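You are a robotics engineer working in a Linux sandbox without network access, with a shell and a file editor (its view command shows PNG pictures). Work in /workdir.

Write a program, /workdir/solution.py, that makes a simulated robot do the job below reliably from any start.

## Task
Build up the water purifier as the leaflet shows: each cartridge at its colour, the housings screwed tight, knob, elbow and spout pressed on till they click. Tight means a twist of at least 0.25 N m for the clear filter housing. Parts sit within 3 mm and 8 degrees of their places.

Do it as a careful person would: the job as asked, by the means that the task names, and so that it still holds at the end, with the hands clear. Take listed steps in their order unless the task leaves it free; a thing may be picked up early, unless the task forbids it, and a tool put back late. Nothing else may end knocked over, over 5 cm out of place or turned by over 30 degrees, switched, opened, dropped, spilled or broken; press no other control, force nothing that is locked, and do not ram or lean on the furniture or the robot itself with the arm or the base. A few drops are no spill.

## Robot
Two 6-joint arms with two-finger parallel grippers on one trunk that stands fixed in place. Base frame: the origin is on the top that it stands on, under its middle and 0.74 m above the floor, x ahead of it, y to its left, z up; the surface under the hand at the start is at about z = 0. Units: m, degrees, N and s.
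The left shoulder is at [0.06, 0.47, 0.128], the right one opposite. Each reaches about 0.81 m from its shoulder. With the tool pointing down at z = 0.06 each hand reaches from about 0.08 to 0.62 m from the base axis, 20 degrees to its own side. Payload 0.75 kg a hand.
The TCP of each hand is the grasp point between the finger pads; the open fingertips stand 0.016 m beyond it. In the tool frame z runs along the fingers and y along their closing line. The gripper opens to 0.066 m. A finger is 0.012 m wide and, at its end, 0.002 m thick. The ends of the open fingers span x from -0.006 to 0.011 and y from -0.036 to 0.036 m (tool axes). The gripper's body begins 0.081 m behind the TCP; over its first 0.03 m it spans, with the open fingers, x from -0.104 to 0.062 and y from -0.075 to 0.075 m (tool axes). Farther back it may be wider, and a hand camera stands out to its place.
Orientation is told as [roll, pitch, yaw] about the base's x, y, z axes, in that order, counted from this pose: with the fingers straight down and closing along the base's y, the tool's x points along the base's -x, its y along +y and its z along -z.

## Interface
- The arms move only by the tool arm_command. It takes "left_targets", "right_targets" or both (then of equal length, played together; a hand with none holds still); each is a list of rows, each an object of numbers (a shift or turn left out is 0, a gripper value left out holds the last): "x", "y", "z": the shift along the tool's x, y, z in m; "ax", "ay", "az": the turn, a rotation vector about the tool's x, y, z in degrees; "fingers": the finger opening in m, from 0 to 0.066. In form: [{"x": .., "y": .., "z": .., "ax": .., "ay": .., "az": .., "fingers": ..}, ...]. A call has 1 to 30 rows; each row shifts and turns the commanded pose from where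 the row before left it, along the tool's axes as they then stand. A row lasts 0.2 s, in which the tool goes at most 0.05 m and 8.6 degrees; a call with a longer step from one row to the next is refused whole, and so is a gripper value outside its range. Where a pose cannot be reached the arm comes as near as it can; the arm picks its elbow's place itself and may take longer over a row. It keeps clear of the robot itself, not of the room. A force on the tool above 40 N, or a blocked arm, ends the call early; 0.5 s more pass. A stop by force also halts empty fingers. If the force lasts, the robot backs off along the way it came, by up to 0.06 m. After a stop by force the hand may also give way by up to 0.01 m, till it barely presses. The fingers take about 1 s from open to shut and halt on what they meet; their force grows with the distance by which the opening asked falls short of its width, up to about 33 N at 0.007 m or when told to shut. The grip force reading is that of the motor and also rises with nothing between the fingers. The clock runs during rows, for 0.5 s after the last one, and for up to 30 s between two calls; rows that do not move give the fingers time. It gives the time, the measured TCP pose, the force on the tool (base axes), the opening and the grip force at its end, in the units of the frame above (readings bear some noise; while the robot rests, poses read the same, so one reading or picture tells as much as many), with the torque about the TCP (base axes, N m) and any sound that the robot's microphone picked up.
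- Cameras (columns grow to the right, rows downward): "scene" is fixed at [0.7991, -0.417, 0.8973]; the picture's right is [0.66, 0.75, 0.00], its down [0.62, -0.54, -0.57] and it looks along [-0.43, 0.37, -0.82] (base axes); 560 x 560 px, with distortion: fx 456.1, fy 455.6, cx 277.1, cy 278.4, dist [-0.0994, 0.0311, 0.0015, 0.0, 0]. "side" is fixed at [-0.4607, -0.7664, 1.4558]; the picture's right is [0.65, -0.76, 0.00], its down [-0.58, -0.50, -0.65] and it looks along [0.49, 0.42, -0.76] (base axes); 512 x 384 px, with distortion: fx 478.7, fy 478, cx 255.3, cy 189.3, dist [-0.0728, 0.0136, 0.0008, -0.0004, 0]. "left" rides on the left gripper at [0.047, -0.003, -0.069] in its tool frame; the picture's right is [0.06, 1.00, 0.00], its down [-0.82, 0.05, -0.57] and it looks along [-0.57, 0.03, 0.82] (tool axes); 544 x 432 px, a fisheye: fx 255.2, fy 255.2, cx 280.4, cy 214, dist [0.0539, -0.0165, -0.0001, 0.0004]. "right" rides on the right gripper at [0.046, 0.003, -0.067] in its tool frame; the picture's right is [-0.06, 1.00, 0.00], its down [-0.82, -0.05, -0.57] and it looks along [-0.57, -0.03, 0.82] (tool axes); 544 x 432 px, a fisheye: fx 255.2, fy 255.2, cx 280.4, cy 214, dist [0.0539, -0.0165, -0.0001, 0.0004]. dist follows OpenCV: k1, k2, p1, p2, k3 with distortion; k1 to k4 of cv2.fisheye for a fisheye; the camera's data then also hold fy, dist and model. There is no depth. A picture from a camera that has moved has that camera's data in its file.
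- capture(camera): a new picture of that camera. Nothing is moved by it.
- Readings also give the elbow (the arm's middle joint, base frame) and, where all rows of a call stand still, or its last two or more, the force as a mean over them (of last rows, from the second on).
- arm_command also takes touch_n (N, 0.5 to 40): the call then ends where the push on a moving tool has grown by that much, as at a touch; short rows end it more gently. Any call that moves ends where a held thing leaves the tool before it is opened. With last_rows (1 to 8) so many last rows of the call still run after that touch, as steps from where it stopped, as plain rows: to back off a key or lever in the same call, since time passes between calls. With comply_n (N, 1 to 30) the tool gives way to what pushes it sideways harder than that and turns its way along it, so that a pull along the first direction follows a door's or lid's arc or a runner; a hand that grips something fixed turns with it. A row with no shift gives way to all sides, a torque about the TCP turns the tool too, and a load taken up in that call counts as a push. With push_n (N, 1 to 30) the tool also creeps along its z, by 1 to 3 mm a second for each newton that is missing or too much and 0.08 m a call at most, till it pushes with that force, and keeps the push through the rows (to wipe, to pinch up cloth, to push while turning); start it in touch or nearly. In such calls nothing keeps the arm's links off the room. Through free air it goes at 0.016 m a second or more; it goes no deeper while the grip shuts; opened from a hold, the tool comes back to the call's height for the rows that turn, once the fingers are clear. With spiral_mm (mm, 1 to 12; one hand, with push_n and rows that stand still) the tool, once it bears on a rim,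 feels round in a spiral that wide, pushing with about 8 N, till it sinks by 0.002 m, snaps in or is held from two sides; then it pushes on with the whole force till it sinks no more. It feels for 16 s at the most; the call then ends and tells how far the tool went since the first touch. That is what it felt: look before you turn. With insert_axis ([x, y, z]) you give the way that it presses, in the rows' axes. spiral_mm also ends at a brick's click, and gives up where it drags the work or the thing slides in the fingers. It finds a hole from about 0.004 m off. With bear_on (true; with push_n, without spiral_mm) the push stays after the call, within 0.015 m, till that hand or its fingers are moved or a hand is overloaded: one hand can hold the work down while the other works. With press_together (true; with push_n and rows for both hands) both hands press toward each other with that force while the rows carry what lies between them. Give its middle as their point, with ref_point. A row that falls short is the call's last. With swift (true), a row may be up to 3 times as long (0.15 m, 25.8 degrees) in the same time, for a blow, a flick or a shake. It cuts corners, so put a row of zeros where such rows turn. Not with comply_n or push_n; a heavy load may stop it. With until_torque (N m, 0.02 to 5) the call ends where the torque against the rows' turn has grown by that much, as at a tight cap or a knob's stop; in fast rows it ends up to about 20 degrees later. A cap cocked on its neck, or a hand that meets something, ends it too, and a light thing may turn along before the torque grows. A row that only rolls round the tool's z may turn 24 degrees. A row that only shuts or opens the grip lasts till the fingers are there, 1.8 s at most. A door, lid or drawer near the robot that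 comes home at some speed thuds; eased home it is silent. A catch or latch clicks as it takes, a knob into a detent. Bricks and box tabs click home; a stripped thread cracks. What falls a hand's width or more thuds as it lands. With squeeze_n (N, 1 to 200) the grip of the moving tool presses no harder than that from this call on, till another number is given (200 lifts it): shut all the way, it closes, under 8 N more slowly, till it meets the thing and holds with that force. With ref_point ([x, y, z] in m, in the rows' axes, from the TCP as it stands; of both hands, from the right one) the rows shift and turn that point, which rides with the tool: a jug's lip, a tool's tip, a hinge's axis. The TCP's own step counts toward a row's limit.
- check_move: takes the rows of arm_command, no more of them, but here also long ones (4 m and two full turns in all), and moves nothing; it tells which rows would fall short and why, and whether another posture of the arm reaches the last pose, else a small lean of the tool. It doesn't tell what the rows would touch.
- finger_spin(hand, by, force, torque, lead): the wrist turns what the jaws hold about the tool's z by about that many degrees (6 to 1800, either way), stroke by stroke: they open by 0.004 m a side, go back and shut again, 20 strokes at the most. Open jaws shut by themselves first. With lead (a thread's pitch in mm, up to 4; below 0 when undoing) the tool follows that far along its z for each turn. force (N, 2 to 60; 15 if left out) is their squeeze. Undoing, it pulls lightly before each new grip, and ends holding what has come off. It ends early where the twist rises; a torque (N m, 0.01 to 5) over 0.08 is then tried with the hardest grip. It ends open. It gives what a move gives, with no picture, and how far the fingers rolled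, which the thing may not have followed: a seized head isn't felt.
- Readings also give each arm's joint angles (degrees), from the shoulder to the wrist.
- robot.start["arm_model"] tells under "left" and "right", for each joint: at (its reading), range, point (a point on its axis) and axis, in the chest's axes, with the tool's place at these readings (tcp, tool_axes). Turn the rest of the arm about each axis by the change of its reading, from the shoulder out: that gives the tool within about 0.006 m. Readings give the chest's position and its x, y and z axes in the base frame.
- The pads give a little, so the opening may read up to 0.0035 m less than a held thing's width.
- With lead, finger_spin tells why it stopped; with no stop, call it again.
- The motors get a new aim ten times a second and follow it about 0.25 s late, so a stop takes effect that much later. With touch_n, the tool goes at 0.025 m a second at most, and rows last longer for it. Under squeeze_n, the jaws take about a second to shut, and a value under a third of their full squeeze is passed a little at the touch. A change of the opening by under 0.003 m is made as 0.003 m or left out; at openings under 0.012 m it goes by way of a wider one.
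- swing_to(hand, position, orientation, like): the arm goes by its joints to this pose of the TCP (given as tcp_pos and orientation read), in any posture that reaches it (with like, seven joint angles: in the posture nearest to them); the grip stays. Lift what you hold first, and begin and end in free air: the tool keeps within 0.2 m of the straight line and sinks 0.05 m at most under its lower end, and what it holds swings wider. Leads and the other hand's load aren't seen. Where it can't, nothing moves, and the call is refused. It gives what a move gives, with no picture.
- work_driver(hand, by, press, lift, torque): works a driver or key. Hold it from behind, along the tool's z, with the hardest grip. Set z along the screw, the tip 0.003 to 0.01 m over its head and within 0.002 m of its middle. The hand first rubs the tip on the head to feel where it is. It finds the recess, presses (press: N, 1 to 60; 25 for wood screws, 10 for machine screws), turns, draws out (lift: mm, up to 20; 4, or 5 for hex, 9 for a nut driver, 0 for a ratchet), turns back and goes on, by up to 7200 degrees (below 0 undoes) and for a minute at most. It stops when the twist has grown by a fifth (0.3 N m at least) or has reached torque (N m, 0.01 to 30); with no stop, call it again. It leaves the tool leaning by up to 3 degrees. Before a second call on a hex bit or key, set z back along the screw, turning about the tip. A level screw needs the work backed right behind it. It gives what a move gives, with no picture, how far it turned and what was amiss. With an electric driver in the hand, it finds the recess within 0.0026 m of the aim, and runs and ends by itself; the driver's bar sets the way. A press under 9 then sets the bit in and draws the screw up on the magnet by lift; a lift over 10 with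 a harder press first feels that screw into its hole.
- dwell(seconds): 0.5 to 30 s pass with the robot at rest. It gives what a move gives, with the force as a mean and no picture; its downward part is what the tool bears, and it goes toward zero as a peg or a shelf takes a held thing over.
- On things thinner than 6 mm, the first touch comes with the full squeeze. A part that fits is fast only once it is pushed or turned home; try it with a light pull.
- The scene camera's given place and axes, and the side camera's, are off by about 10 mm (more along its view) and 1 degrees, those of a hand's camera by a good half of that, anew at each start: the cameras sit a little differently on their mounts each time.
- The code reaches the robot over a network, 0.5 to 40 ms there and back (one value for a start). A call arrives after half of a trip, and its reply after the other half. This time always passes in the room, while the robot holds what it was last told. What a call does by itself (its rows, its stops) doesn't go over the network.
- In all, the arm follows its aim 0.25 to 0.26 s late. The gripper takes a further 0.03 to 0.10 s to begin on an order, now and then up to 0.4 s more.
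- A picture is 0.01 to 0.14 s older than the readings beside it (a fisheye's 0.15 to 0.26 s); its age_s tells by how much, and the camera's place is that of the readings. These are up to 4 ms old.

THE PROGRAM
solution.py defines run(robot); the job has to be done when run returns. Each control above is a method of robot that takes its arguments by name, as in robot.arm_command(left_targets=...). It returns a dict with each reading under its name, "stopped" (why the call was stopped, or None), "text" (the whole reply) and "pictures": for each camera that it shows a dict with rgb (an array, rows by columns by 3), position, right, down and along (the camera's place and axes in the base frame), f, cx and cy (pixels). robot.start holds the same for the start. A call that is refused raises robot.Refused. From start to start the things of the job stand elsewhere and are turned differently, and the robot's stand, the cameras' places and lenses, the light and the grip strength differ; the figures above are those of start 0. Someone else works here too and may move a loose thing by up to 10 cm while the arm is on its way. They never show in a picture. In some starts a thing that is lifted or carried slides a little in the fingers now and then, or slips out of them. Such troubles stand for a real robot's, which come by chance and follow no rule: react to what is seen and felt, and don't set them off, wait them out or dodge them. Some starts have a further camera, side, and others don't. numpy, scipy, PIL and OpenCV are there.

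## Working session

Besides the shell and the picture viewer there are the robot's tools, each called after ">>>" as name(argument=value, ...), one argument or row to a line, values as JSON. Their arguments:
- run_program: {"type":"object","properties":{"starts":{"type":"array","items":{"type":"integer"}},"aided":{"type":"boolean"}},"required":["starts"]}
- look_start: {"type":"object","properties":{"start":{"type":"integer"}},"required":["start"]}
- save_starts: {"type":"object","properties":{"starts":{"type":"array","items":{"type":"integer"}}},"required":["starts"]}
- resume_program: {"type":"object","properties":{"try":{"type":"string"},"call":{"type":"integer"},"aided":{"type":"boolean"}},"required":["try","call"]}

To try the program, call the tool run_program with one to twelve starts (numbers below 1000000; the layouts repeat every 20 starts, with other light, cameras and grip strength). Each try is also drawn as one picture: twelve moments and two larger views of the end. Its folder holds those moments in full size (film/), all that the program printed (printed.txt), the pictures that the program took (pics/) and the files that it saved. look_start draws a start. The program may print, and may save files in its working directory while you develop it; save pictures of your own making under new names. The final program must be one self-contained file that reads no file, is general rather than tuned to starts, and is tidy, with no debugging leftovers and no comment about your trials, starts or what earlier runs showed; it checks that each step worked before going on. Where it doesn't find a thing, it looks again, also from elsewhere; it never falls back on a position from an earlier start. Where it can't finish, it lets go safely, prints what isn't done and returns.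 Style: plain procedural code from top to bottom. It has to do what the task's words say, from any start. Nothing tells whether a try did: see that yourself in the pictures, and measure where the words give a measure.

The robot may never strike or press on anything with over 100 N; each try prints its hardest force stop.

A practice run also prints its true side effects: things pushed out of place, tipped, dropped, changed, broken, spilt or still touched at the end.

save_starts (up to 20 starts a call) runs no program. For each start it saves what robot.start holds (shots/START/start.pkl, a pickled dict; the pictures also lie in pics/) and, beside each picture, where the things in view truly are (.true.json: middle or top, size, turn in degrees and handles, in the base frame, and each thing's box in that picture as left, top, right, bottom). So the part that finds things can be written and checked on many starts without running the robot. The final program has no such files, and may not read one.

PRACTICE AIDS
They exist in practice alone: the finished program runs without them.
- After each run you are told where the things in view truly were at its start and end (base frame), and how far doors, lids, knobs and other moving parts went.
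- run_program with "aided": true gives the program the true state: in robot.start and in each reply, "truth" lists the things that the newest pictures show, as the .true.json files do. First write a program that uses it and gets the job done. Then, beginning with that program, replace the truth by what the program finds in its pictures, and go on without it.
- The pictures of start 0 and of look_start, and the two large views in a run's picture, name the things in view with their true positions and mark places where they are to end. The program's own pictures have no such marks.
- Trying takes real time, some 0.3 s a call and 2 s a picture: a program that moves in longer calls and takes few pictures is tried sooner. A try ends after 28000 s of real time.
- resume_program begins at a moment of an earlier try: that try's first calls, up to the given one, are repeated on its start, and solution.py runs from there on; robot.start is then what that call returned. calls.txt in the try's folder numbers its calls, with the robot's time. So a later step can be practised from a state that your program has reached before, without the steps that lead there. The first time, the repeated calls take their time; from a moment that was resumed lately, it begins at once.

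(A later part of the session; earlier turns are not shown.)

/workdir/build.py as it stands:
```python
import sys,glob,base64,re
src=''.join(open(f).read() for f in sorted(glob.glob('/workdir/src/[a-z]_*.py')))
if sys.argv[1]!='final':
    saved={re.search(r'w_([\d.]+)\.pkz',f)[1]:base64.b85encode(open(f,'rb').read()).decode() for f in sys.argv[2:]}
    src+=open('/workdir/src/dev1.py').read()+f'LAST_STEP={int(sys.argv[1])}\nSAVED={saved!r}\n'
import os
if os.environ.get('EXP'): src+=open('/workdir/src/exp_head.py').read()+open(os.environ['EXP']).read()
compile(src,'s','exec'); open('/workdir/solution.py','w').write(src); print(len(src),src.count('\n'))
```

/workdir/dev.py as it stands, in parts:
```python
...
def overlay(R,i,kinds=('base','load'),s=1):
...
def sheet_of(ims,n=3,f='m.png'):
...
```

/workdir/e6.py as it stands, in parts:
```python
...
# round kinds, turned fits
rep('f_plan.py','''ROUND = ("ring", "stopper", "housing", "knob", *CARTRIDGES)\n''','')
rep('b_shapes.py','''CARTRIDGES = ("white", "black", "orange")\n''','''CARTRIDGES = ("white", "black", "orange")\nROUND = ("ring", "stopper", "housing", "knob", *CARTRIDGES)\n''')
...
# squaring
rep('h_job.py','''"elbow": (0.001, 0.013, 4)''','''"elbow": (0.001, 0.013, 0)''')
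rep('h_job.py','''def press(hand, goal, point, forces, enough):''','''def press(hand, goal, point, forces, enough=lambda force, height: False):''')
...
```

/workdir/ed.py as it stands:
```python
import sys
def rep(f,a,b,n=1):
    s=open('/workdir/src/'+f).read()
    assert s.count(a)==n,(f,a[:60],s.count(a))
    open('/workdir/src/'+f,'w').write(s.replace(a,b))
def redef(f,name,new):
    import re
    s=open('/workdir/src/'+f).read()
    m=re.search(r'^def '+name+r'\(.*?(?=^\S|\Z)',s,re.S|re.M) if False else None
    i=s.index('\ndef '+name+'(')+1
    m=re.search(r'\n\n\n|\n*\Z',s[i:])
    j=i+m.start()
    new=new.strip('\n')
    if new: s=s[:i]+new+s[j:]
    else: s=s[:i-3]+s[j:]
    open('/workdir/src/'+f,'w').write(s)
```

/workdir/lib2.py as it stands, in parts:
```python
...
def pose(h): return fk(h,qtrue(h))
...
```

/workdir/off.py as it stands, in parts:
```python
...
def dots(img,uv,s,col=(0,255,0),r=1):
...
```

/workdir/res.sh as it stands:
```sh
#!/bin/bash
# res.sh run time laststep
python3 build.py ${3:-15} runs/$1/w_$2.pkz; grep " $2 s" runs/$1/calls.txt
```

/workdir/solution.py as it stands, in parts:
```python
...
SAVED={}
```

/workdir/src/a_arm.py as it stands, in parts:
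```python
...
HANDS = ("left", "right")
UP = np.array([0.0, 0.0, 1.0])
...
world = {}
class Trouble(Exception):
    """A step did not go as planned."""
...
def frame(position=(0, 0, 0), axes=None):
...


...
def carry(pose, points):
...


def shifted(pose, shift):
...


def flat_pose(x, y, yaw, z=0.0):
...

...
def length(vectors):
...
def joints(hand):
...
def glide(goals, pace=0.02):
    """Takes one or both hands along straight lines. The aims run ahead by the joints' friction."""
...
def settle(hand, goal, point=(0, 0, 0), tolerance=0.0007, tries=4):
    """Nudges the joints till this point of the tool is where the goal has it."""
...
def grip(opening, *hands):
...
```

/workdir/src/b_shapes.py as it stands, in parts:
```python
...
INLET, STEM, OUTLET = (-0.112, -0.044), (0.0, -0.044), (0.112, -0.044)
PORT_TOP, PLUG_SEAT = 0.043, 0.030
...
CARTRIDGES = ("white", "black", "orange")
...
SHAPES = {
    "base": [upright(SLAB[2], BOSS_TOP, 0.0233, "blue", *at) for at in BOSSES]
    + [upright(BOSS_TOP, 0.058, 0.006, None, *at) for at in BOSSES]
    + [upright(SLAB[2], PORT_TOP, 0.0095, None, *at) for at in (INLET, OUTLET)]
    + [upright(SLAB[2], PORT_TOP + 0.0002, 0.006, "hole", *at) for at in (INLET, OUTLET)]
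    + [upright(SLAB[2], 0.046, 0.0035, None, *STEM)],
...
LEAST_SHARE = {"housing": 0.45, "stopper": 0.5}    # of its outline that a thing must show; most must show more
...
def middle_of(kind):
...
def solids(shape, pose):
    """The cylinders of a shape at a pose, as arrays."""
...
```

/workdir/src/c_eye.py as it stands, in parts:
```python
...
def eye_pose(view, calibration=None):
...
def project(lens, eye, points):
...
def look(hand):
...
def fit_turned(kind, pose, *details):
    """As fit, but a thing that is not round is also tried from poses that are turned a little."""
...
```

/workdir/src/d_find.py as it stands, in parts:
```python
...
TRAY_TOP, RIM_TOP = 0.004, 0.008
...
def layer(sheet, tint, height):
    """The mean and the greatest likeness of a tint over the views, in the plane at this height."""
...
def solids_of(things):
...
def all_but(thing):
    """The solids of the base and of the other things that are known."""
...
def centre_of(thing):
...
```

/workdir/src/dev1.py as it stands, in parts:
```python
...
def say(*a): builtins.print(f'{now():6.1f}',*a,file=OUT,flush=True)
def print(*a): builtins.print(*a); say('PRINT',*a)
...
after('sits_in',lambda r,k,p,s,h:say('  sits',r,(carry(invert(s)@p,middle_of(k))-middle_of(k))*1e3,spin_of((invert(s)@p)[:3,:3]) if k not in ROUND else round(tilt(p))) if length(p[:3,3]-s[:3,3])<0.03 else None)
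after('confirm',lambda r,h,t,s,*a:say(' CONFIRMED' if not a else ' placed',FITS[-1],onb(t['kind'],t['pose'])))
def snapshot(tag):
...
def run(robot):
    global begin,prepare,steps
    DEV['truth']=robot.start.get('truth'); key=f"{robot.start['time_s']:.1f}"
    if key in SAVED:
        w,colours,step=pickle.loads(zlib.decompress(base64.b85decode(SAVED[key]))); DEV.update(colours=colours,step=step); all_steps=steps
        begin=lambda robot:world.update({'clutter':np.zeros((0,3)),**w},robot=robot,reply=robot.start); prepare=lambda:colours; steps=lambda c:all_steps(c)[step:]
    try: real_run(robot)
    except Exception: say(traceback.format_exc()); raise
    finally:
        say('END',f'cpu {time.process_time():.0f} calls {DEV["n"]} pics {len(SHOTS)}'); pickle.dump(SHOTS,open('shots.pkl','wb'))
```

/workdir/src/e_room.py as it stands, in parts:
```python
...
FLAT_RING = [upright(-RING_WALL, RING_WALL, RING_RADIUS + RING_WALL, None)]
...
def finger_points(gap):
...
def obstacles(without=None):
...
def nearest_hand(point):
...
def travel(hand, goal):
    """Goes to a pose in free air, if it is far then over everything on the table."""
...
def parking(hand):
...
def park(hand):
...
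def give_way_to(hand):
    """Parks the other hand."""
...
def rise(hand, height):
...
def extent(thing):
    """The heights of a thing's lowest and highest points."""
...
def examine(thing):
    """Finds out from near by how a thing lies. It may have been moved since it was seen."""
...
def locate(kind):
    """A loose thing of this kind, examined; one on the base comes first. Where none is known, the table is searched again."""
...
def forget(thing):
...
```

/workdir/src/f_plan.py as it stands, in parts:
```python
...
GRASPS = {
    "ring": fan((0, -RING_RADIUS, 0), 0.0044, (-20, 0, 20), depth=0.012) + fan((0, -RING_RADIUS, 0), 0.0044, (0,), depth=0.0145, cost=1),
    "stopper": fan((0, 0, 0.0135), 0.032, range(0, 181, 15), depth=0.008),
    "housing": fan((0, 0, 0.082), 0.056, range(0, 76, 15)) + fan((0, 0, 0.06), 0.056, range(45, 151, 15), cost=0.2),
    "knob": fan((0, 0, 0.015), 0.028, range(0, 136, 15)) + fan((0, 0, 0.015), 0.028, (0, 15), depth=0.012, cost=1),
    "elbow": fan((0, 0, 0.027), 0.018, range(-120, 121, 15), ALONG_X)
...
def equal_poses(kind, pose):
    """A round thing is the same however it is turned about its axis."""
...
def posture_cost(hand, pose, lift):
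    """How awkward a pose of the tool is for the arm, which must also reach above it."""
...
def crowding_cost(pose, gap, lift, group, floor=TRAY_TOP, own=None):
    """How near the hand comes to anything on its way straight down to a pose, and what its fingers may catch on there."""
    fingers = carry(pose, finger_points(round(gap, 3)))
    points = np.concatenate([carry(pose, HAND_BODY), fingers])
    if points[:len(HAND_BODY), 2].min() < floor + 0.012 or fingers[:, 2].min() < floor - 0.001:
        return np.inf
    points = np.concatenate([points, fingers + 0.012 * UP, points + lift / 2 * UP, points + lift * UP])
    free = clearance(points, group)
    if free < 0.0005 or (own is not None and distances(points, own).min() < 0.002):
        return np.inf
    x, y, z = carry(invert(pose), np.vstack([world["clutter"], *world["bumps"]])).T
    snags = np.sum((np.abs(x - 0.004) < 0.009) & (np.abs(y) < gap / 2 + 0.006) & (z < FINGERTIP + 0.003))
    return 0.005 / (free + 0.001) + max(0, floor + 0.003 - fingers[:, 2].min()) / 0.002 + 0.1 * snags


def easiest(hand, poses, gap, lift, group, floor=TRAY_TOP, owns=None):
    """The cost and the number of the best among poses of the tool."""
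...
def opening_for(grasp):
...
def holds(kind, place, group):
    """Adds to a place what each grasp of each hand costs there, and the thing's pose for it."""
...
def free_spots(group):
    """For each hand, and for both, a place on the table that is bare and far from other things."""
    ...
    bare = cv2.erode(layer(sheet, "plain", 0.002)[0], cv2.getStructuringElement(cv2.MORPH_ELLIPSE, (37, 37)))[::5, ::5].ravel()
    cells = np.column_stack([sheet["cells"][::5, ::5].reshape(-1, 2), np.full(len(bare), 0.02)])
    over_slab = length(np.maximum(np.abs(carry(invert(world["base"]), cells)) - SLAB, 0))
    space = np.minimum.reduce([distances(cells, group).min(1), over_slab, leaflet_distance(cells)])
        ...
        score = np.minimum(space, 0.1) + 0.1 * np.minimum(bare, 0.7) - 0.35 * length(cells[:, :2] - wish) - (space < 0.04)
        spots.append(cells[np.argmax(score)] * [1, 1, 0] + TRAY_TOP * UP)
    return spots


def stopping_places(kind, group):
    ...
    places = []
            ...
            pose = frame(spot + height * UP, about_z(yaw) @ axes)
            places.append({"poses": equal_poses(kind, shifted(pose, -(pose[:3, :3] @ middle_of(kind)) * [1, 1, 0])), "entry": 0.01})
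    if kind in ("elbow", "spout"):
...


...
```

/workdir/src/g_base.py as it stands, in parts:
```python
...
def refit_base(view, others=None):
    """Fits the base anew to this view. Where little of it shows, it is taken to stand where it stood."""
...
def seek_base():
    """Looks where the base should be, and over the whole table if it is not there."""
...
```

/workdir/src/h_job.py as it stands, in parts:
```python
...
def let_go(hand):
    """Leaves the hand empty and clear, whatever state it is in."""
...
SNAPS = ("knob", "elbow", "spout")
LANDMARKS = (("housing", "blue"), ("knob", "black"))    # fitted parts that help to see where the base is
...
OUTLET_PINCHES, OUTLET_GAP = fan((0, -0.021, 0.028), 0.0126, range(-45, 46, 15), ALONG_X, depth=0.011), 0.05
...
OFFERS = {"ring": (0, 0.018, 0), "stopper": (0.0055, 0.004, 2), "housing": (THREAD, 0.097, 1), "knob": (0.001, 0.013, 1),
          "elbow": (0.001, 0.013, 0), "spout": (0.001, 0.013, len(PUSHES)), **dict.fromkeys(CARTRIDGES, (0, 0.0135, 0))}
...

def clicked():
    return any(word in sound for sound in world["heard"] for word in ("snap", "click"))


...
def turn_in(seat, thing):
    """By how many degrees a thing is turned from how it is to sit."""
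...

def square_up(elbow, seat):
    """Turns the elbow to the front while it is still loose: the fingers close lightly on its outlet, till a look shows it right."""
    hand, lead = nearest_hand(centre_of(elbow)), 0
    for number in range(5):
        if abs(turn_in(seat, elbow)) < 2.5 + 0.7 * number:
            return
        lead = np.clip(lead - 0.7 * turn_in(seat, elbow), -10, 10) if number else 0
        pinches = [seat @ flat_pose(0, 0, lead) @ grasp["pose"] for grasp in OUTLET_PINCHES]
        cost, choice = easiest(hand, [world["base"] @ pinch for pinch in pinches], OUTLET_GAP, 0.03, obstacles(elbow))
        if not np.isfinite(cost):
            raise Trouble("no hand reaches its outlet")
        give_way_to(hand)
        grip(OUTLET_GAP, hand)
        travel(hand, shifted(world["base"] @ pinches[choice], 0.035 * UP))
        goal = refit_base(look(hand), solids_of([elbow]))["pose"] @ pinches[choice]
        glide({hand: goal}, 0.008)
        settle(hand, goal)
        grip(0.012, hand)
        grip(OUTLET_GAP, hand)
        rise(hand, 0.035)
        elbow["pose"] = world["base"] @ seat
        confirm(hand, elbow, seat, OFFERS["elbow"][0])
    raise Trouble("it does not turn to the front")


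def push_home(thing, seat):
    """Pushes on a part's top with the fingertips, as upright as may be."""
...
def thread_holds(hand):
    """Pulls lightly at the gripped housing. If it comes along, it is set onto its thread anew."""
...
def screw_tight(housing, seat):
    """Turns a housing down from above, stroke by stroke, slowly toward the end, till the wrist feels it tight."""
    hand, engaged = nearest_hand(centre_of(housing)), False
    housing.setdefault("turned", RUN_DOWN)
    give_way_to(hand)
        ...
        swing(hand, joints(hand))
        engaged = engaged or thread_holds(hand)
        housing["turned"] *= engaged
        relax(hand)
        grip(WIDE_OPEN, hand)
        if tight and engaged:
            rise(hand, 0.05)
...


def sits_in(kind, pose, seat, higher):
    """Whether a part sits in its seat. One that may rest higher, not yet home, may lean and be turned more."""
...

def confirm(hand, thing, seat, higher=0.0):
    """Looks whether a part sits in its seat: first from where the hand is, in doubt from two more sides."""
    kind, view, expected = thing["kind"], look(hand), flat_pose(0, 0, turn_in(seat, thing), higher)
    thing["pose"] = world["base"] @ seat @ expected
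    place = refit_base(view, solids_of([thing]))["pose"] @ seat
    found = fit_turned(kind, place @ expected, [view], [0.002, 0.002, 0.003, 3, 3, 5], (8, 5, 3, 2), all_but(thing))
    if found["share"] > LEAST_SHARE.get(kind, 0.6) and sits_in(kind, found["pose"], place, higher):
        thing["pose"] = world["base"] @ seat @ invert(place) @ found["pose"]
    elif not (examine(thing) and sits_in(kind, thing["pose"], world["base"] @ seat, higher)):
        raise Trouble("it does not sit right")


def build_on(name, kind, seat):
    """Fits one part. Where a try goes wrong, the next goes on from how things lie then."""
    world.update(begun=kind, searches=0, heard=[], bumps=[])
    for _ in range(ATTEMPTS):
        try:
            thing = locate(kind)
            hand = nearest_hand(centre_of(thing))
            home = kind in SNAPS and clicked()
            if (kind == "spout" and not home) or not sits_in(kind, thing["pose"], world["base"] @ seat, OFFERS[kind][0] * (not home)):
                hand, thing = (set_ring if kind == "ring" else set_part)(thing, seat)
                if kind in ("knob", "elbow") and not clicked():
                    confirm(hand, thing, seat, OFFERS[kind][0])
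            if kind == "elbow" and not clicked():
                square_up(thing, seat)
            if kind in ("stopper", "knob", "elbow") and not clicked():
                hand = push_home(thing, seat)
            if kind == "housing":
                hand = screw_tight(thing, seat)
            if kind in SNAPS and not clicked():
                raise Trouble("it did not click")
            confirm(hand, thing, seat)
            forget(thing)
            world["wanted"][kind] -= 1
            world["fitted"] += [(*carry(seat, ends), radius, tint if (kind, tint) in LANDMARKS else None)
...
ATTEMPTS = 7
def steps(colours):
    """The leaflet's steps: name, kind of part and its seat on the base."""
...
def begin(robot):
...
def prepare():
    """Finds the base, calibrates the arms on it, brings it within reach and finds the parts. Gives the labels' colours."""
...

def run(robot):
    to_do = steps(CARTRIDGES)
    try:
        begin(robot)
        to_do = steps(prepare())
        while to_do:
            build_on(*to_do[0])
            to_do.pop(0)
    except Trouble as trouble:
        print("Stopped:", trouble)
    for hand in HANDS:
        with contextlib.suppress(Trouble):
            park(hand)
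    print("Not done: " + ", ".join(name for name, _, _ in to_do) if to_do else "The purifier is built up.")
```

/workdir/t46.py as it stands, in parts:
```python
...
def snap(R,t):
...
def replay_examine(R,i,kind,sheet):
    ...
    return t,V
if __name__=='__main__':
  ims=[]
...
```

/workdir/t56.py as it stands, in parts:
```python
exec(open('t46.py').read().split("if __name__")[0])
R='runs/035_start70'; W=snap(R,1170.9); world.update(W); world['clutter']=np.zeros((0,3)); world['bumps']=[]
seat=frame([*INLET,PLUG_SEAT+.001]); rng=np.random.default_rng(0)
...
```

>>> resume_program(
  try="035_start70",
  call=959,
  aided=true,
)

```text
start 70: the program crashed; ended at 1176 s after 0 calls; force stops 0; side effects: none; picture: runs/036_start70/film.png
truly, at the start (base frame, m): purifier base middle [0.353, 0.085, 0.029], turned -86.0 degrees; red sealing ring middle [0.26, 0.473, 0.013], turned -90.0 degrees; white filter cartridge middle [0.463, 0.402, 0.047], turned -89.0 degrees; blue cartridge stopper middle [0.344, 0.459, 0.013], turned -130.0 degrees; red sealing ring middle [0.26, 0.385, 0.013], turned -90.0 degrees; black filter cartridge middle [0.426, 0.271, 0.047], turned -139.0 degrees; blue cartridge stopper middle [0.411, 0.347, 0.013], turned 10.0 degrees; red sealing ring middle [0.26, 0.297, 0.013], turned -90.0 degrees; orange filter cartridge middle [0.471, 0.473, 0.047], turned 117.0 degrees; blue cartridge stopper middle [0.47, 0.046, 0.009], turned -23.0 degrees; clear filter housing middle [0.43, -0.137, 0.061], turned -90.0 degrees; clear filter housing middle [0.43, -0.225, 0.061], turned -90.0 degrees; clear filter housing middle [0.43, -0.313, 0.061], turned -90.0 degrees; blue inlet elbow middle [0.354, -0.222,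 0.012], turned 49.0 degrees; black flow knob middle [0.278, -0.26, 0.014], turned 39.0 degrees; swan neck spout middle [0.309, -0.155, 0.076], turned -90.0 degrees
truly, at the end (base frame, m): purifier base middle [0.25, 0.003, 0.029], turned -7.0 degrees; red sealing ring middle [0.34, 0.019, 0.032], turned -52.0 degrees; white filter cartridge middle [0.166, 0.041, 0.087], turned -97.0 degrees; blue cartridge stopper middle [0.341, 0.02, 0.13], turned -108.0 degrees; red sealing ring middle [0.253, 0.03, 0.032], turned -69.0 degrees; black filter cartridge middle [0.253, 0.03, 0.087], turned -145.0 degrees; blue cartridge stopper middle [0.166, 0.041, 0.13], turned -131.0 degrees; red sealing ring middle [0.166, 0.04, 0.032], turned -67.0 degrees; orange filter cartridge middle [0.341, 0.02, 0.087], turned 65.0 degrees; blue cartridge stopper middle [0.253, 0.03, 0.13], turned 102.0 degrees; clear filter housing middle [0.166, 0.041, 0.092], turned -90.0 degrees; clear filter housing middle [0.341, 0.02, 0.093], turned -58.0 degrees; clear filter housing middle [0.254, 0.03, 0.092], turned -70.0 degrees; blue inlet elbow middle [0.355, -0.224, 0.012], turned 49.0 degrees; black flow knob middle [0.245, -0.041, 0.044], turned -12.0 degrees; swan neck spout middle [0.309, -0.158, 0.076], turned -89.0 degrees
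Traceback (most recent call last):
  File "solution.py", line 2158, in run
    try: real_run(robot)
         ~~~~~~~~^^^^^^^
  File "solution.py", line 2031, in run
    begin(robot)
    ~~~~~^^^^^^^
  File "solution.py", line 2001, in begin
    world["mount"] = {hand: mount_of(hand, robot.start["pictures"][hand]) for hand in HANDS}
                                           ~~~~~~~~~~~~~~~~~~~~~~~^^^^^^
KeyError: 'left'
```

```bash
cd /workdir && python3 - <<'E'
from ed import *
rep('dev1.py','''key=f"{robot.start['time_s']:.1f}"''','''key=min(SAVED,key=lambda k:abs(float(k)-robot.start['time_s'])) if SAVED and robot.start['time_s']>50 else None''')
E
./res.sh 035_start70 1170.9
```

```text
972448 2163
959 1170.9 s dwell
960 1170.9 s capture
```

>>> resume_program(
  try="035_start70",
  call=959,
  aided=true,
)

```text
start 70: the program ran to its end; ended at 1977 s after 774 calls; force stops 2, the hardest at 45 N; side effects: none; picture: runs/037_start70/film.png
truly, at the start (base frame, m): purifier base middle [0.353, 0.085, 0.029], turned -86.0 degrees; red sealing ring middle [0.26, 0.473, 0.013], turned -90.0 degrees; white filter cartridge middle [0.463, 0.402, 0.047], turned -89.0 degrees; blue cartridge stopper middle [0.344, 0.459, 0.013], turned -130.0 degrees; red sealing ring middle [0.26, 0.385, 0.013], turned -90.0 degrees; black filter cartridge middle [0.426, 0.271, 0.047], turned -139.0 degrees; blue cartridge stopper middle [0.411, 0.347, 0.013], turned 10.0 degrees; red sealing ring middle [0.26, 0.297, 0.013], turned -90.0 degrees; orange filter cartridge middle [0.471, 0.473, 0.047], turned 117.0 degrees; blue cartridge stopper middle [0.47, 0.046, 0.009], turned -23.0 degrees; clear filter housing middle [0.43, -0.137, 0.061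], turned -90.0 degrees; clear filter housing middle [0.43, -0.225, 0.061], turned -90.0 degrees; clear filter housing middle [0.43, -0.313, 0.061], turned -90.0 degrees; blue inlet elbow middle [0.354, -0.222, 0.012], turned 49.0 degrees; black flow knob middle [0.278, -0.26, 0.014], turned 39.0 degrees; swan neck spout middle [0.309, -0.155, 0.076], turned -90.0 degrees
truly, at the end (base frame, m): purifier base middle [0.345, -0.171, 0.073], turned -28.0 degrees; red sealing ring middle [0.424, -0.21, 0.042], turned -25.0 degrees; white filter cartridge middle [0.294, -0.078, 0.04], turned 25.0 degrees; blue cartridge stopper middle [0.469, -0.124, 0.03], turned 124.0 degrees; red sealing ring middle [0.345, -0.169, 0.044], turned -20.0 degrees; black filter cartridge middle [0.372, -0.12, 0.038], turned 145.0 degrees; blue cartridge stopper middle [0.314, -0.04, 0.034], turned 138.0 degrees; red sealing ring middle [0.267, -0.128, 0.046], turned -20.0 degrees; orange filter cartridge middle [0.449, -0.162, 0.036], turned -47.0 degrees; blue cartridge stopper middle [0.392, -0.083, 0.032], turned 176.0 degrees; clear filter housing middle [0.295, -0.076, 0.042], turned 0.0 degrees; clear filter housing middle [0.452, -0.157, 0.038], turned -23.0 degrees; clear filter housing middle [0.373, -0.117, 0.04], turned -19.0 degrees; blue inlet elbow middle [0.256, -0.097, 0.13], turned -27.0 degrees; black flow knob middle [0.355, -0.155, 0.116], turned -28.0 degrees; swan neck spout middle [0.26, -0.27, 0.02], turned 75.0 degrees
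elbow: it does not sit right
elbow: stopped (right hand): the force on the tool passed its limit at 40 N (the readings are from after the stop); the commanded pose is now the measured one
elbow: it is not to be found
elbow: it is not to be found
elbow: it is not to be found
Stopped: it could not be fitted
Not done: elbow, spout
```

```bash
cd /workdir && cut -c1-230 runs/037_start70/out.txt | head -90
```

```text
1176.1 ===== elbow cpu 1 calls 0 pics 0
1183.7   holders [[335.0, -253.0, 11.0]]
1183.7  examine #0 True elbow [ 354.3 -222.6   12.4] y51 t90 | err [1.4 2.1 0.4] y49.0 t90 share 0.86  
1183.7  plan right cost 12.9 final False tilts 25 24 point [ 0.  0. 18.]
1198.3  picked #2 ('elbow', 0.82, 42) elbow [ 354.4 -223.1   45.8] y48 t90 | err [ 0.5  1.7 -0.2] y53.0 t90 g 0.0349
1205.9   load #3 [(0.89, 25), (0.89, 24), (0.41, 12)] d [0.2 0.4 0.3] [ 0.3 -0.2 -0. ]
1207.8  lined up onbase [ 130.  -420.6   26.3] t90.0 | true [ 134.3 -420.8   27. ] y165 t89 z[0.015, 0.038]
1209.2  lowered onbase [ 130.6 -420.6   11.1] t90.1 | true [ 135.3 -420.6   12. ] y164 t89 z[0.0, 0.023] F[2.1, -0.3, 4.8] T[-0.02, 0.34, 0.06] g0.0347
1212.0  released onbase [ 130.6 -420.6   11.1] t90.1 | true [ 137.3 -420.4    8. ] y158 t90 z[-0.003, 0.019]
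1217.0   holders [[335.0, -253.0, 11.0]]
1217.0  examine #4 True elbow [ 332.1 -430.4    8.3] y128 t93 | err [-0.8  1.4  0.3] y151.0 t90 share 0.99  
1217.0  plan right cost 11.9 final False tilts 7 6 point [ 0.  0. 18.]
1231.4  picked #6 ('elbow', 0.87, 39) elbow [ 331.6 -429.3   43.5] y130 t92 | err [-0.4  1.5 -0.5] y154.0 t90 g 0.035
1234.0   load #7 [(0.83, 19), (0.91, 21), (0.26, 7)] d [-1.4  0.3  2.6] [-0.  -1.8 -0.3]
1235.1  lined up onbase [ 130.  -420.6   26.7] t90.0 | true [ 133.3 -420.9   29. ] y-111 t87 z[0.018, 0.04]
1236.6  lowered onbase [ 130.4 -420.6   11.1] t90.0 | true [ 134.3 -420.8   14. ] y-109 t87 z[0.002, 0.025] F[2.4, 0.7, 5.7] T[-0.08, 0.33, 0.0] g0.035
1239.5  released onbase [ 130.4 -420.6   11.1] t90.0 | true [ 133.2 -419.9    8. ] y-143 t90 z[-0.003, 0.019]
1245.3   holders [[335.0, -253.0, 11.0]]
1245.3  examine #8 True elbow [ 328.4 -431.4    8.6] y-167 t92 | err [-0.5 -0.6  0.6] y-150.0 t90 share 0.99  
1245.3  plan right cost 6.9 final True tilts 32 60 point [  0. -12.  27.]
1263.9  picked #10 ('elbow', 0.86, 44) elbow [ 324.4 -434.9   36.8] y-172 t92 | err [-1.5  0.9 -1.2] y-146.0 t90 g 0.0398
1271.4   load #11 [(0.7, 31), (0.75, 33), (0.2, 9)] d [0.6 0.4 0. ] [ 0.3 -2.4 -0.1]
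1271.4   base #11 (0.0, 0) 0.0 d [0. 0. 0.] 0.0
1273.7   load #12 [(0.77, 34), (0.65, 28), (0.17, 6)] d [ 0.2  0.2 -0.9] [0.  0.3 0.2]
1273.7   base #12 (0.0, 0) 0.0 d [0. 0. 0.] 0.0
1275.3  lined up onbase [-114.8  -57.3   66.8] t0.1 | true [-113.9  -57.3   66. ] y-13 t0 z[0.048, 0.084]
1280.0  lowered onbase [-115.1  -56.6   50.5] t0.4 | true [-114.   -56.3   49. ] y-13 t0 z[0.031, 0.067] F[2.2, 2.0, 5.8] T[-0.13, 0.17, 0.23] g0.0398
1283.3  released onbase [-115.1  -56.6   50.5] t0.4 | true [-114.9  -57.4   49. ] y-13 t6 z[0.029, 0.069]
1284.3   turn -11.9 onbase [-115.1  -56.6   50.5] t0.4 | true [-114.9  -57.4   49. ] y-13 t6 z[0.029, 0.069]
1284.3   base #13 (0.0, 0) 0.0 d [0. 0. 0.] 0.0
1284.3   sits True [-1.3 -1.1  1.8] [ 2.5  0.9 -2. ]
1284.3  placed ('elbow', 0.52, 23) onbase [-113.3  -58.6   49.8] t2.6 | true [-114.9  -57.4   49. ] y-13 t6 z[0.029, 0.069]
1284.3   turn -2.0 onbase [-113.3  -58.6   49.8] t2.6 | true [-114.9  -57.4   49. ] y-13 t6 z[0.029, 0.069]
1295.7   bear 7 [1.7 0.5 2.3] F[1.1, 3.2, 8.0] T[0.34, -0.09, 0.0] g0.0059 [0.029, 0.068]
1296.7   bear 13 [2.8 0.6 1.9] F[1.0, 7.3, 17.2] T[0.04, 0.12, -0.07] g0.0058 [0.029, 0.068]
1297.7   ! arm_command  snap
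1297.7   bear 18 [4.1 1.3 1.2] F[3.8, 10.5, 20.4] T[-0.28, -0.01, 0.01] g0.0059 [0.029, 0.067]
1299.8  pushed onbase [-112.   -57.5   48. ] t0.0 | true [-114.   -56.3   48. ] y-13 t0 z[0.03, 0.066]
1300.9   turn -2.0 onbase [-113.3  -58.6   49.8] t2.6 | true [-114.   -56.3   48. ] y-13 t0 z[0.03, 0.066]
1300.9   base #14 (0.94, 74) 79 d [ 0.4  0.8 -0.2] -0.2
1300.9   sits False [-3.3  0.3 -0.5] [ -2.1  -1.6 -13.3]
1306.5   holders [[335.0, -253.0, 11.0]]
1306.5  examine #15 True elbow [127.1 -41.3  49.2] y-21 t2 | err [-0.9 -1.6  1.2] y-20.0 t0 share 0.93  
1306.5   sits False [-3.2  0.6  1.2] [ -1.7  -0.7 -14.3]
1306.5 PRINT elbow: it does not sit right
1315.0   base #17 (0.8, 108) 135 d [-0.2  0.3 -0.6] -0.1
1315.0 seek base [247.8   2.5] -6.6 | true [250.   3.] -7
1323.4   holders [[335.0, -253.0, 11.0]]
1323.4  examine #18 True elbow [127.5 -40.9  48.3] y-21 t3 | err [-0.3 -1.4  0.3] y-20.0 t0 share 0.96  
1323.4   sits False [-2.5  0.5  0.3] [ -1.7  -1.9 -14. ]
1323.4  plan right cost 1.2 final True tilts 14 15 point [ 0.  0. 27.]
1333.5  picked #20 ('elbow', 0.9, 37) elbow [131.3 -46.8  58.2] y-20 t6 | err [ 1.5 -4.3  1.2] y-18.0 t3 g 0.017
1334.9   ! swing_to stopped (right hand): the force on the tool passed its limit at 40 N (the readings are from after the stop); t 
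1334.9 PRINT elbow: stopped (right hand): the force on the tool passed its limit at 40 N (the readings are from after the stop); the commanded pose is now the measured one
1338.5   ! swing_to stopped (right hand): the force on the tool passed its limit at 45 N (the readings are from after the stop); t 
1341.7  released onbase [  33.5 -144.2  161.2] t18.6 | true [-113.3   23.6  130. ] y1 t95 z[0.106, 0.153]
1464.6  examine #56 False elbow [ 264.4 -144.6  161.2] y-31 t19 | err [ 105.7 -221.1   31.2] y-27.0 t95 share 0.00  [('elbow', 0.31, 33), ('elbow', 0.34, 36), ('elbow', 0.31, 33), ('elbow', 0.24, 25), ('elbow', 0.24, 25)]
1515.4 search #58 spou0:0.14@[286. 609.]
1563.6 search #76 spou0:0.16@[283. 589.]
1619.0 search #92 spou0:0.13@[308. 618.]
1619.0 PRINT elbow: it is not to be found
1728.9 PRINT elbow: it is not to be found
1847.0 PRINT elbow: it is not to be found
1964.0 PRINT Stopped: it could not be fitted
1976.8 PRINT Not done: elbow, spout
1976.8 END cpu 112 calls 559 pics 215
```

View /workdir/runs/037_start70/film.png

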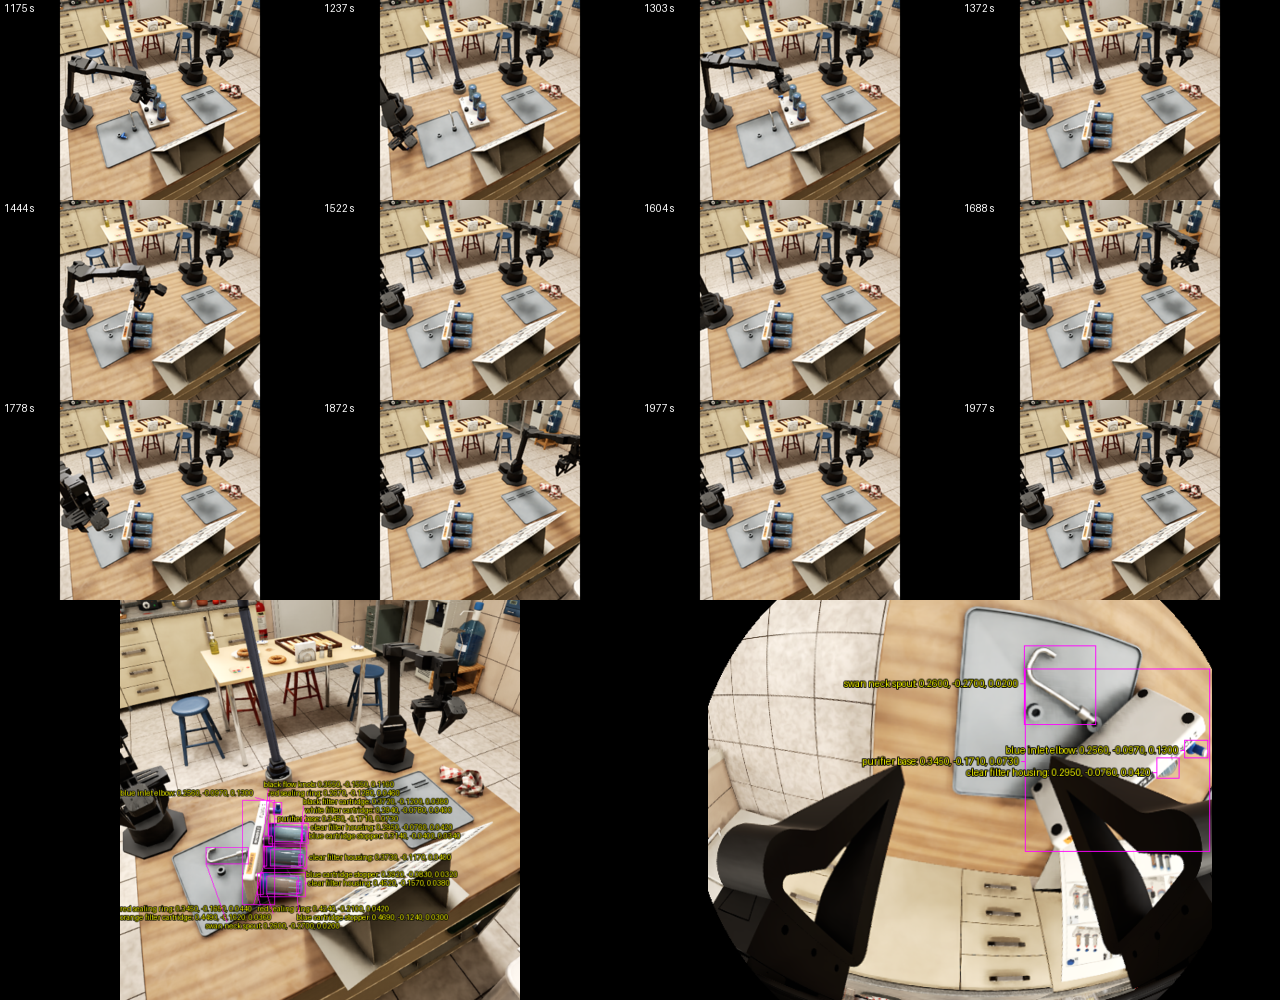

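```bash
cd /workdir && cat > t57.py <<'E'
exec(open('t46.py').read().split("if __name__")[0])
R='runs/037_start70'; sh=snap('runs/035_start70',1170.9)['sheet']; ims=[]
for i in (4,8):
    t,V=replay_examine(R,i,'elbow',sh)
    group=obstacles(t); own=solids(SHAPES['elbow'],t['pose']); floor=float(np.clip(extent(t)[0] + 0.001, 0, TRAY_TOP))
    seat=frame([*INLET,PLUG_SEAT+.001])
    A=holds('elbow',{"poses":[t['pose']],"entry":0.015,"floor":floor},group); B=holds('elbow',dict(poses=[world['base']@seat@flat_pose(0,0,a) for a in(0,-12,12,-24,24)],entry=.013),group)
    cl=world['clutter']; world['clutter']=np.zeros((0,3)); A0=holds('elbow',{"poses":[t['pose']],"entry":0.015,"floor":floor},group); world['clutter']=cl
    print(floor,t['pose'][:3,:3].round(2))
    for k,g in enumerate(GRASPS['elbow']):
        if np.isfinite(B['costs'][1,k]) and g['width']>0.04:
            P=t['pose']@g['pose']; f=carry(P,finger_points(round(opening_for(g),3)))
            if -P[2,2]>0.3: print(k,g['width'],round(np.degrees(np.arccos(-P[2,2]))),round(A['costs'][1,k],1),round(A0['costs'][1,k],1),round(B['costs'][1,k],1),round(posture_cost('right',P,0.04),1),f[:,2].min().round(4))
    im=big(V[0],1); dots(im,project(V[0]['lens'],eye_pose(V[0]),world['clutter']),1,(0,0,255)); ims.append(im)
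ims+=[overlay(R,13,('base','elbow')),overlay(R,14,('base','elbow'))]
sheet_of(ims,2)
E
python3 t57.py
```

```text
70 4 elbow True [ 332.1 -430.4    8.3] [0.335, -0.431, 0.008] 0.99 clutter 301 [] 0.5s
0.0010981218301593472 [[-0.07  0.87  0.49]
 [ 0.09 -0.49  0.87]
 [ 0.99  0.11 -0.05]]
127 0.0415 33 inf inf 2.7 0.4 -0.003
128 0.0415 48 inf inf 1.6 1.1 -0.0045
129 0.0415 48 inf inf 1.6 0.7 -0.003
130 0.0415 63 inf inf 1.3 1.6 -0.0043
131 0.0415 63 inf inf 1.2 1.2 -0.0025
155 0.0415 33 inf inf 3.0 0.4 -0.0001
156 0.0415 48 inf inf 2.0 1.1 -0.0021
157 0.0415 48 inf inf 1.8 0.7 -0.0007
158 0.0415 63 inf inf 1.5 1.6 -0.0027
159 0.0415 63 inf inf 1.4 1.2 -0.0009
70 8 elbow True [ 328.4 -431.4    8.6] [0.331, -0.43, 0.008] 0.99 clutter 327 [] 0.5s
0.0014360254340837963 [[-0.1   0.86 -0.5 ]
 [-0.02  0.5   0.86]
 [ 1.    0.09 -0.03]]
127 0.0415 32 inf inf 2.7 0.5 -0.0022
128 0.0415 47 inf inf 1.6 1.2 -0.0036
129 0.0415 47 inf inf 1.6 0.9 -0.0022
130 0.0415 62 inf inf 1.3 1.8 -0.0034
131 0.0415 62 inf inf 1.2 1.4 -0.0017
155 0.0415 32 3.9 2.8 3.0 0.5 0.0008
156 0.0415 47 inf inf 2.0 1.2 -0.0012
157 0.0415 47 inf inf 1.8 0.9 0.0002
158 0.0415 62 inf inf 1.5 1.8 -0.0018
159 0.0415 62 inf inf 1.4 1.4 -0.0
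```

View /workdir/m.png

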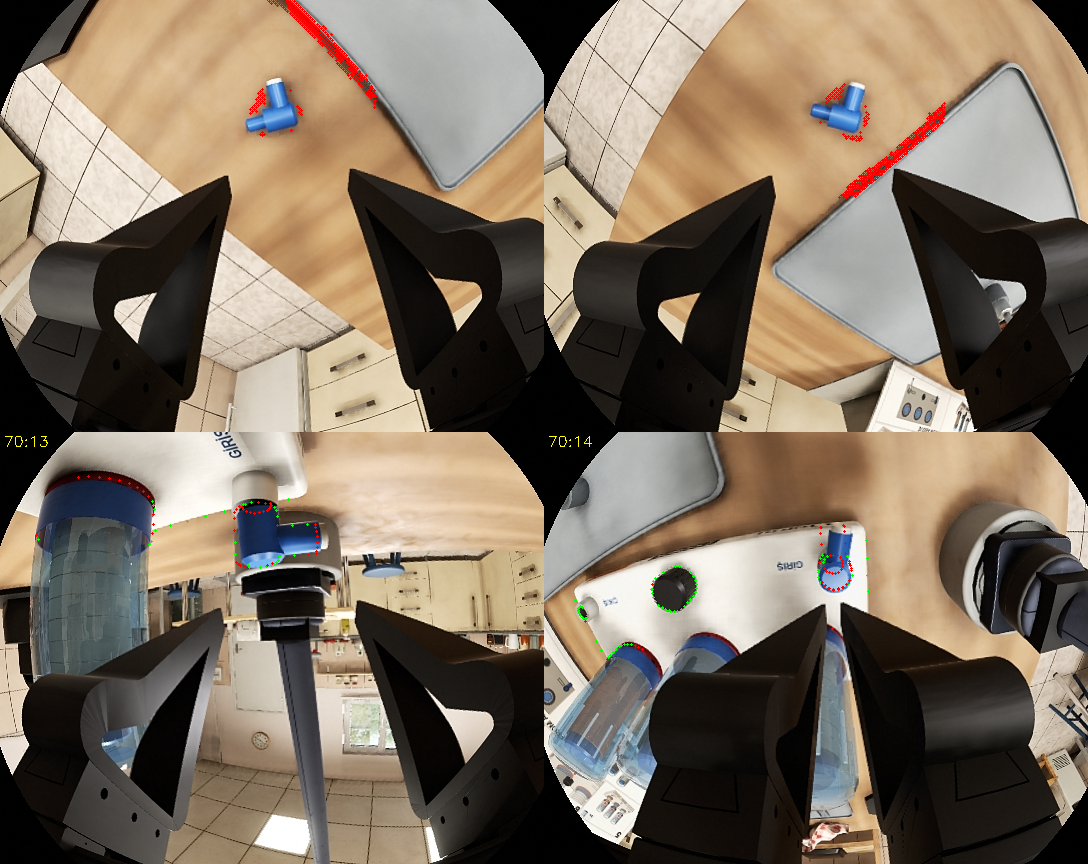

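```bash
cd /workdir && cat > e7.py <<'E'
from ed import *
redef('h_job.py','square_up','''def square_up(elbow, seat):
    """Turns the elbow to the front while it is still loose: the fingers close lightly on its outlet, till it shows right."""
    hand, lead = nearest_hand(centre_of(elbow)), 0
    for number in range(4):
        pinches = [seat @ flat_pose(0, 0, lead) @ grasp["pose"] for grasp in OUTLET_PINCHES]
        cost, choice = easiest(hand, [world["base"] @ pinch for pinch in pinches], OUTLET_GAP, 0.03, obstacles(elbow))
        if not np.isfinite(cost):
            raise Trouble("no hand reaches its outlet")
        give_way_to(hand)
        grip(OUTLET_GAP, hand)
        travel(hand, shifted(world["base"] @ pinches[choice], 0.035 * UP))
        goal = refit_base(look(hand), solids_of([elbow]))["pose"] @ pinches[choice]
        glide({hand: goal}, 0.008)
        settle(hand, goal)
        grip(0.012, hand)
        grip(OUTLET_GAP, hand)
        rise(hand, 0.035)
        elbow["pose"] = world["base"] @ seat
        if not (examine(elbow) and sits_in("elbow", elbow["pose"], world["base"] @ seat, OFFERS["elbow"][0])):
            raise Trouble("it has left its port")
        if abs(turn_in(seat, elbow)) < 3 + 0.7 * number:
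            return
        lead = np.clip(lead - 0.7 * turn_in(seat, elbow), -10, 10)
    raise Trouble("it does not turn to the front")
''')
redef('h_job.py','clicked','''def clicked():
    return world["begun"] in SNAPS and any(word in sound for sound in world["heard"] for word in ("snap", "click"))
''')
redef('h_job.py','confirm','''def confirm(hand, thing, seat, higher=0.0):
    """Looks whether a part sits in its seat: first from where the hand is, in doubt from two more sides."""
    kind, view, expected = thing["kind"], look(hand), flat_pose(0, 0, turn_in(seat, thing), higher)
    thing["pose"] = world["base"] @ seat @ expected
    place = refit_base(view, solids_of([thing]))["pose"] @ seat
    found = fit_turned(kind, place @ expected, [view], [0.002, 0.002, 0.003, 3, 3, 5], (8, 5, 3, 2), all_but(thing))
    if found["share"] > LEAST_SHARE.get(kind, 0.6) and sits_in(kind, found["pose"], place, higher):
        return True
    return examine(thing) and sits_in(kind, thing["pose"], world["base"] @ seat, higher)


def is_fast():
    """A part that has clicked home or caught its thread is not to be lifted again: the base would come along."""
    return clicked() or world["threaded"]


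def try_to_fit(kind, seat):
    """One try, which goes on from how things lie. Gives the part, and whether it shows right in the end."""
    known, height = [thing for thing in world["things"] if thing["kind"] == kind], OFFERS[kind][0]
    thing = min(known, key=lambda thing: length(centre_of(thing) - (world["base"] @ seat)[:3, 3])) if is_fast() else locate(kind)
    hand = nearest_hand(centre_of(thing))
    if not is_fast() and (kind == "spout" or not sits_in(kind, thing["pose"], world["base"] @ seat, height)):
        hand, thing = (set_ring if kind == "ring" else set_part)(thing, seat)
        if kind in ("knob", "elbow") and not clicked() and not confirm(hand, thing, seat, height):
            raise Trouble("it does not stand in its place")
    if kind == "elbow" and not clicked():
        square_up(thing, seat)
    if kind in ("stopper", "knob", "elbow") and not clicked():
        hand = push_home(thing, seat)
    if kind == "housing":
        hand = screw_tight(thing, seat)
    if kind in SNAPS and not clicked():
        raise Trouble("it did not click")
    return thing, confirm(hand, thing, seat)
''')
redef('h_job.py','build_on','''def build_on(name, kind, seat):
    """Fits one part. Tells whether it sits right; one that is fast is left as it sits."""
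    world.update(begun=kind, searches=0, heard=[], bumps=[], threaded=False)
    for _ in range(ATTEMPTS):
        try:
            thing, right = try_to_fit(kind, seat)
            if not right and not is_fast():
                raise Trouble("it does not sit right")
            forget(thing)
            world["wanted"][kind] -= 1
            world["fitted"] += [(*carry(seat, ends), radius, tint if (kind, tint) in LANDMARKS else None)
                                for *ends, radius, tint in (FLAT_RING if kind == "ring" else SHAPES[kind])]
            return right
        except Trouble as trouble:
            print(f"{name}: {trouble}")
            for hand in HANDS:
                if np.abs(joints(hand) - parking(hand)).max() > 3:
                    let_go(hand)
            with contextlib.suppress(Trouble):
                seek_base()
    raise Trouble("it could not be fitted")
''')
redef('h_job.py','run','''def run(robot):
    to_do, amiss = steps(CARTRIDGES), []
    try:
        begin(robot)
        to_do = steps(prepare())
        while to_do:
            if not build_on(*to_do[0]):
                amiss.append(to_do[0][0] + " (fast, but it does not show straight)")
            to_do.pop(0)
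    except Trouble as trouble:
        print("Stopped:", trouble)
    for hand in HANDS:
        with contextlib.suppress(Trouble):
            park(hand)
    amiss += [name for name, _, _ in to_do]
    print("Not done: " + ", ".join(amiss) if amiss else "The purifier is built up.")
''')
rep('h_job.py','''    hand, engaged = nearest_hand(centre_of(housing)), False
''','''    hand = nearest_hand(centre_of(housing))
''')
rep('h_job.py','''        engaged = engaged or thread_holds(hand)
        housing["turned"] *= engaged
''','''        world["threaded"] = world["threaded"] or thread_holds(hand)
        housing["turned"] *= world["threaded"]
''')
rep('h_job.py','''        if tight and engaged:''','''        if tight and world["threaded"]:''')
rep('f_plan.py','''fingers[:, 2].min() < floor - 0.001''','''fingers[:, 2].min() < floor - 0.002''')
rep('f_plan.py','''    cells = np.column_stack([sheet["cells"][::5, ::5].reshape(-1, 2), np.full(len(bare), 0.02)])
''','''    floors = TRAY_TOP * (layer(sheet, "wood", 0)[0][::5, ::5].ravel() < 0.5)
    cells = np.column_stack([sheet["cells"][::5, ::5].reshape(-1, 2), np.full(len(bare), 0.02)])
''')
rep('f_plan.py','''        spots.append(cells[np.argmax(score)] * [1, 1, 0] + TRAY_TOP * UP)''','''        spots.append(np.append(cells[np.argmax(score), :2], floors[np.argmax(score)]))''')
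rep('f_plan.py','''            places.append({"poses": equal_poses(kind, shifted(pose, -(pose[:3, :3] @ middle_of(kind)) * [1, 1, 0])), "entry": 0.01})''',
'''            pose = shifted(pose, -(pose[:3, :3] @ middle_of(kind)) * [1, 1, 0])
            places.append({"poses": equal_poses(kind, pose), "entry": 0.01, "floor": spot[2]})''')
rep('dev1.py',"""say(' CONFIRMED' if not a else ' placed',""","""say(' CONFIRMED' if not a else ' placed',r,""")
E
python3 e7.py && ./res.sh 035_start70 1170.9
```

```text
973293 2179
959 1170.9 s dwell
960 1170.9 s capture
```

>>> resume_program(
  try="035_start70",
  call=959,
  aided=true,
)

```text
start 70: the program ran to its end; ended at 1349 s after 150 calls; force stops 0; side effects: none; picture: runs/038_start70/film.png
truly, at the start (base frame, m): purifier base middle [0.353, 0.085, 0.029], turned -86.0 degrees; red sealing ring middle [0.26, 0.473, 0.013], turned -90.0 degrees; white filter cartridge middle [0.463, 0.402, 0.047], turned -89.0 degrees; blue cartridge stopper middle [0.344, 0.459, 0.013], turned -130.0 degrees; red sealing ring middle [0.26, 0.385, 0.013], turned -90.0 degrees; black filter cartridge middle [0.426, 0.271, 0.047], turned -139.0 degrees; blue cartridge stopper middle [0.411, 0.347, 0.013], turned 10.0 degrees; red sealing ring middle [0.26, 0.297, 0.013], turned -90.0 degrees; orange filter cartridge middle [0.471, 0.473, 0.047], turned 117.0 degrees; blue cartridge stopper middle [0.47, 0.046, 0.009], turned -23.0 degrees; clear filter housing middle [0.43, -0.137, 0.061], turned -90.0 degrees; clear filter housing middle [0.43, -0.225, 0.061], turned -90.0 degrees; clear filter housing middle [0.43, -0.313, 0.061], turned -90.0 degrees; blue inlet elbow middle [0.354, -0.222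, 0.012], turned 49.0 degrees; black flow knob middle [0.278, -0.26, 0.014], turned 39.0 degrees; swan neck spout middle [0.309, -0.155, 0.076], turned -90.0 degrees
truly, at the end (base frame, m): purifier base middle [0.25, 0.002, 0.029], turned -7.0 degrees; red sealing ring middle [0.34, 0.019, 0.032], turned -52.0 degrees; white filter cartridge middle [0.166, 0.041, 0.087], turned -97.0 degrees; blue cartridge stopper middle [0.341, 0.02, 0.13], turned -108.0 degrees; red sealing ring middle [0.253, 0.03, 0.032], turned -69.0 degrees; black filter cartridge middle [0.253, 0.03, 0.087], turned -145.0 degrees; blue cartridge stopper middle [0.166, 0.041, 0.13], turned -131.0 degrees; red sealing ring middle [0.166, 0.04, 0.032], turned -67.0 degrees; orange filter cartridge middle [0.341, 0.019, 0.087], turned 65.0 degrees; blue cartridge stopper middle [0.253, 0.03, 0.13], turned 102.0 degrees; clear filter housing middle [0.166, 0.041, 0.092], turned -90.0 degrees; clear filter housing middle [0.341, 0.02, 0.093], turned -58.0 degrees; clear filter housing middle [0.254, 0.03, 0.092], turned -70.0 degrees; blue inlet elbow middle [0.133, -0.04, 0.048], turned -6.0 degrees; black flow knob middle [0.245, -0.041, 0.044], turned -12.0 degrees; swan neck spout middle [0.353, -0.077, 0.095], turned -7.0 degrees
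The purifier is built up.
```

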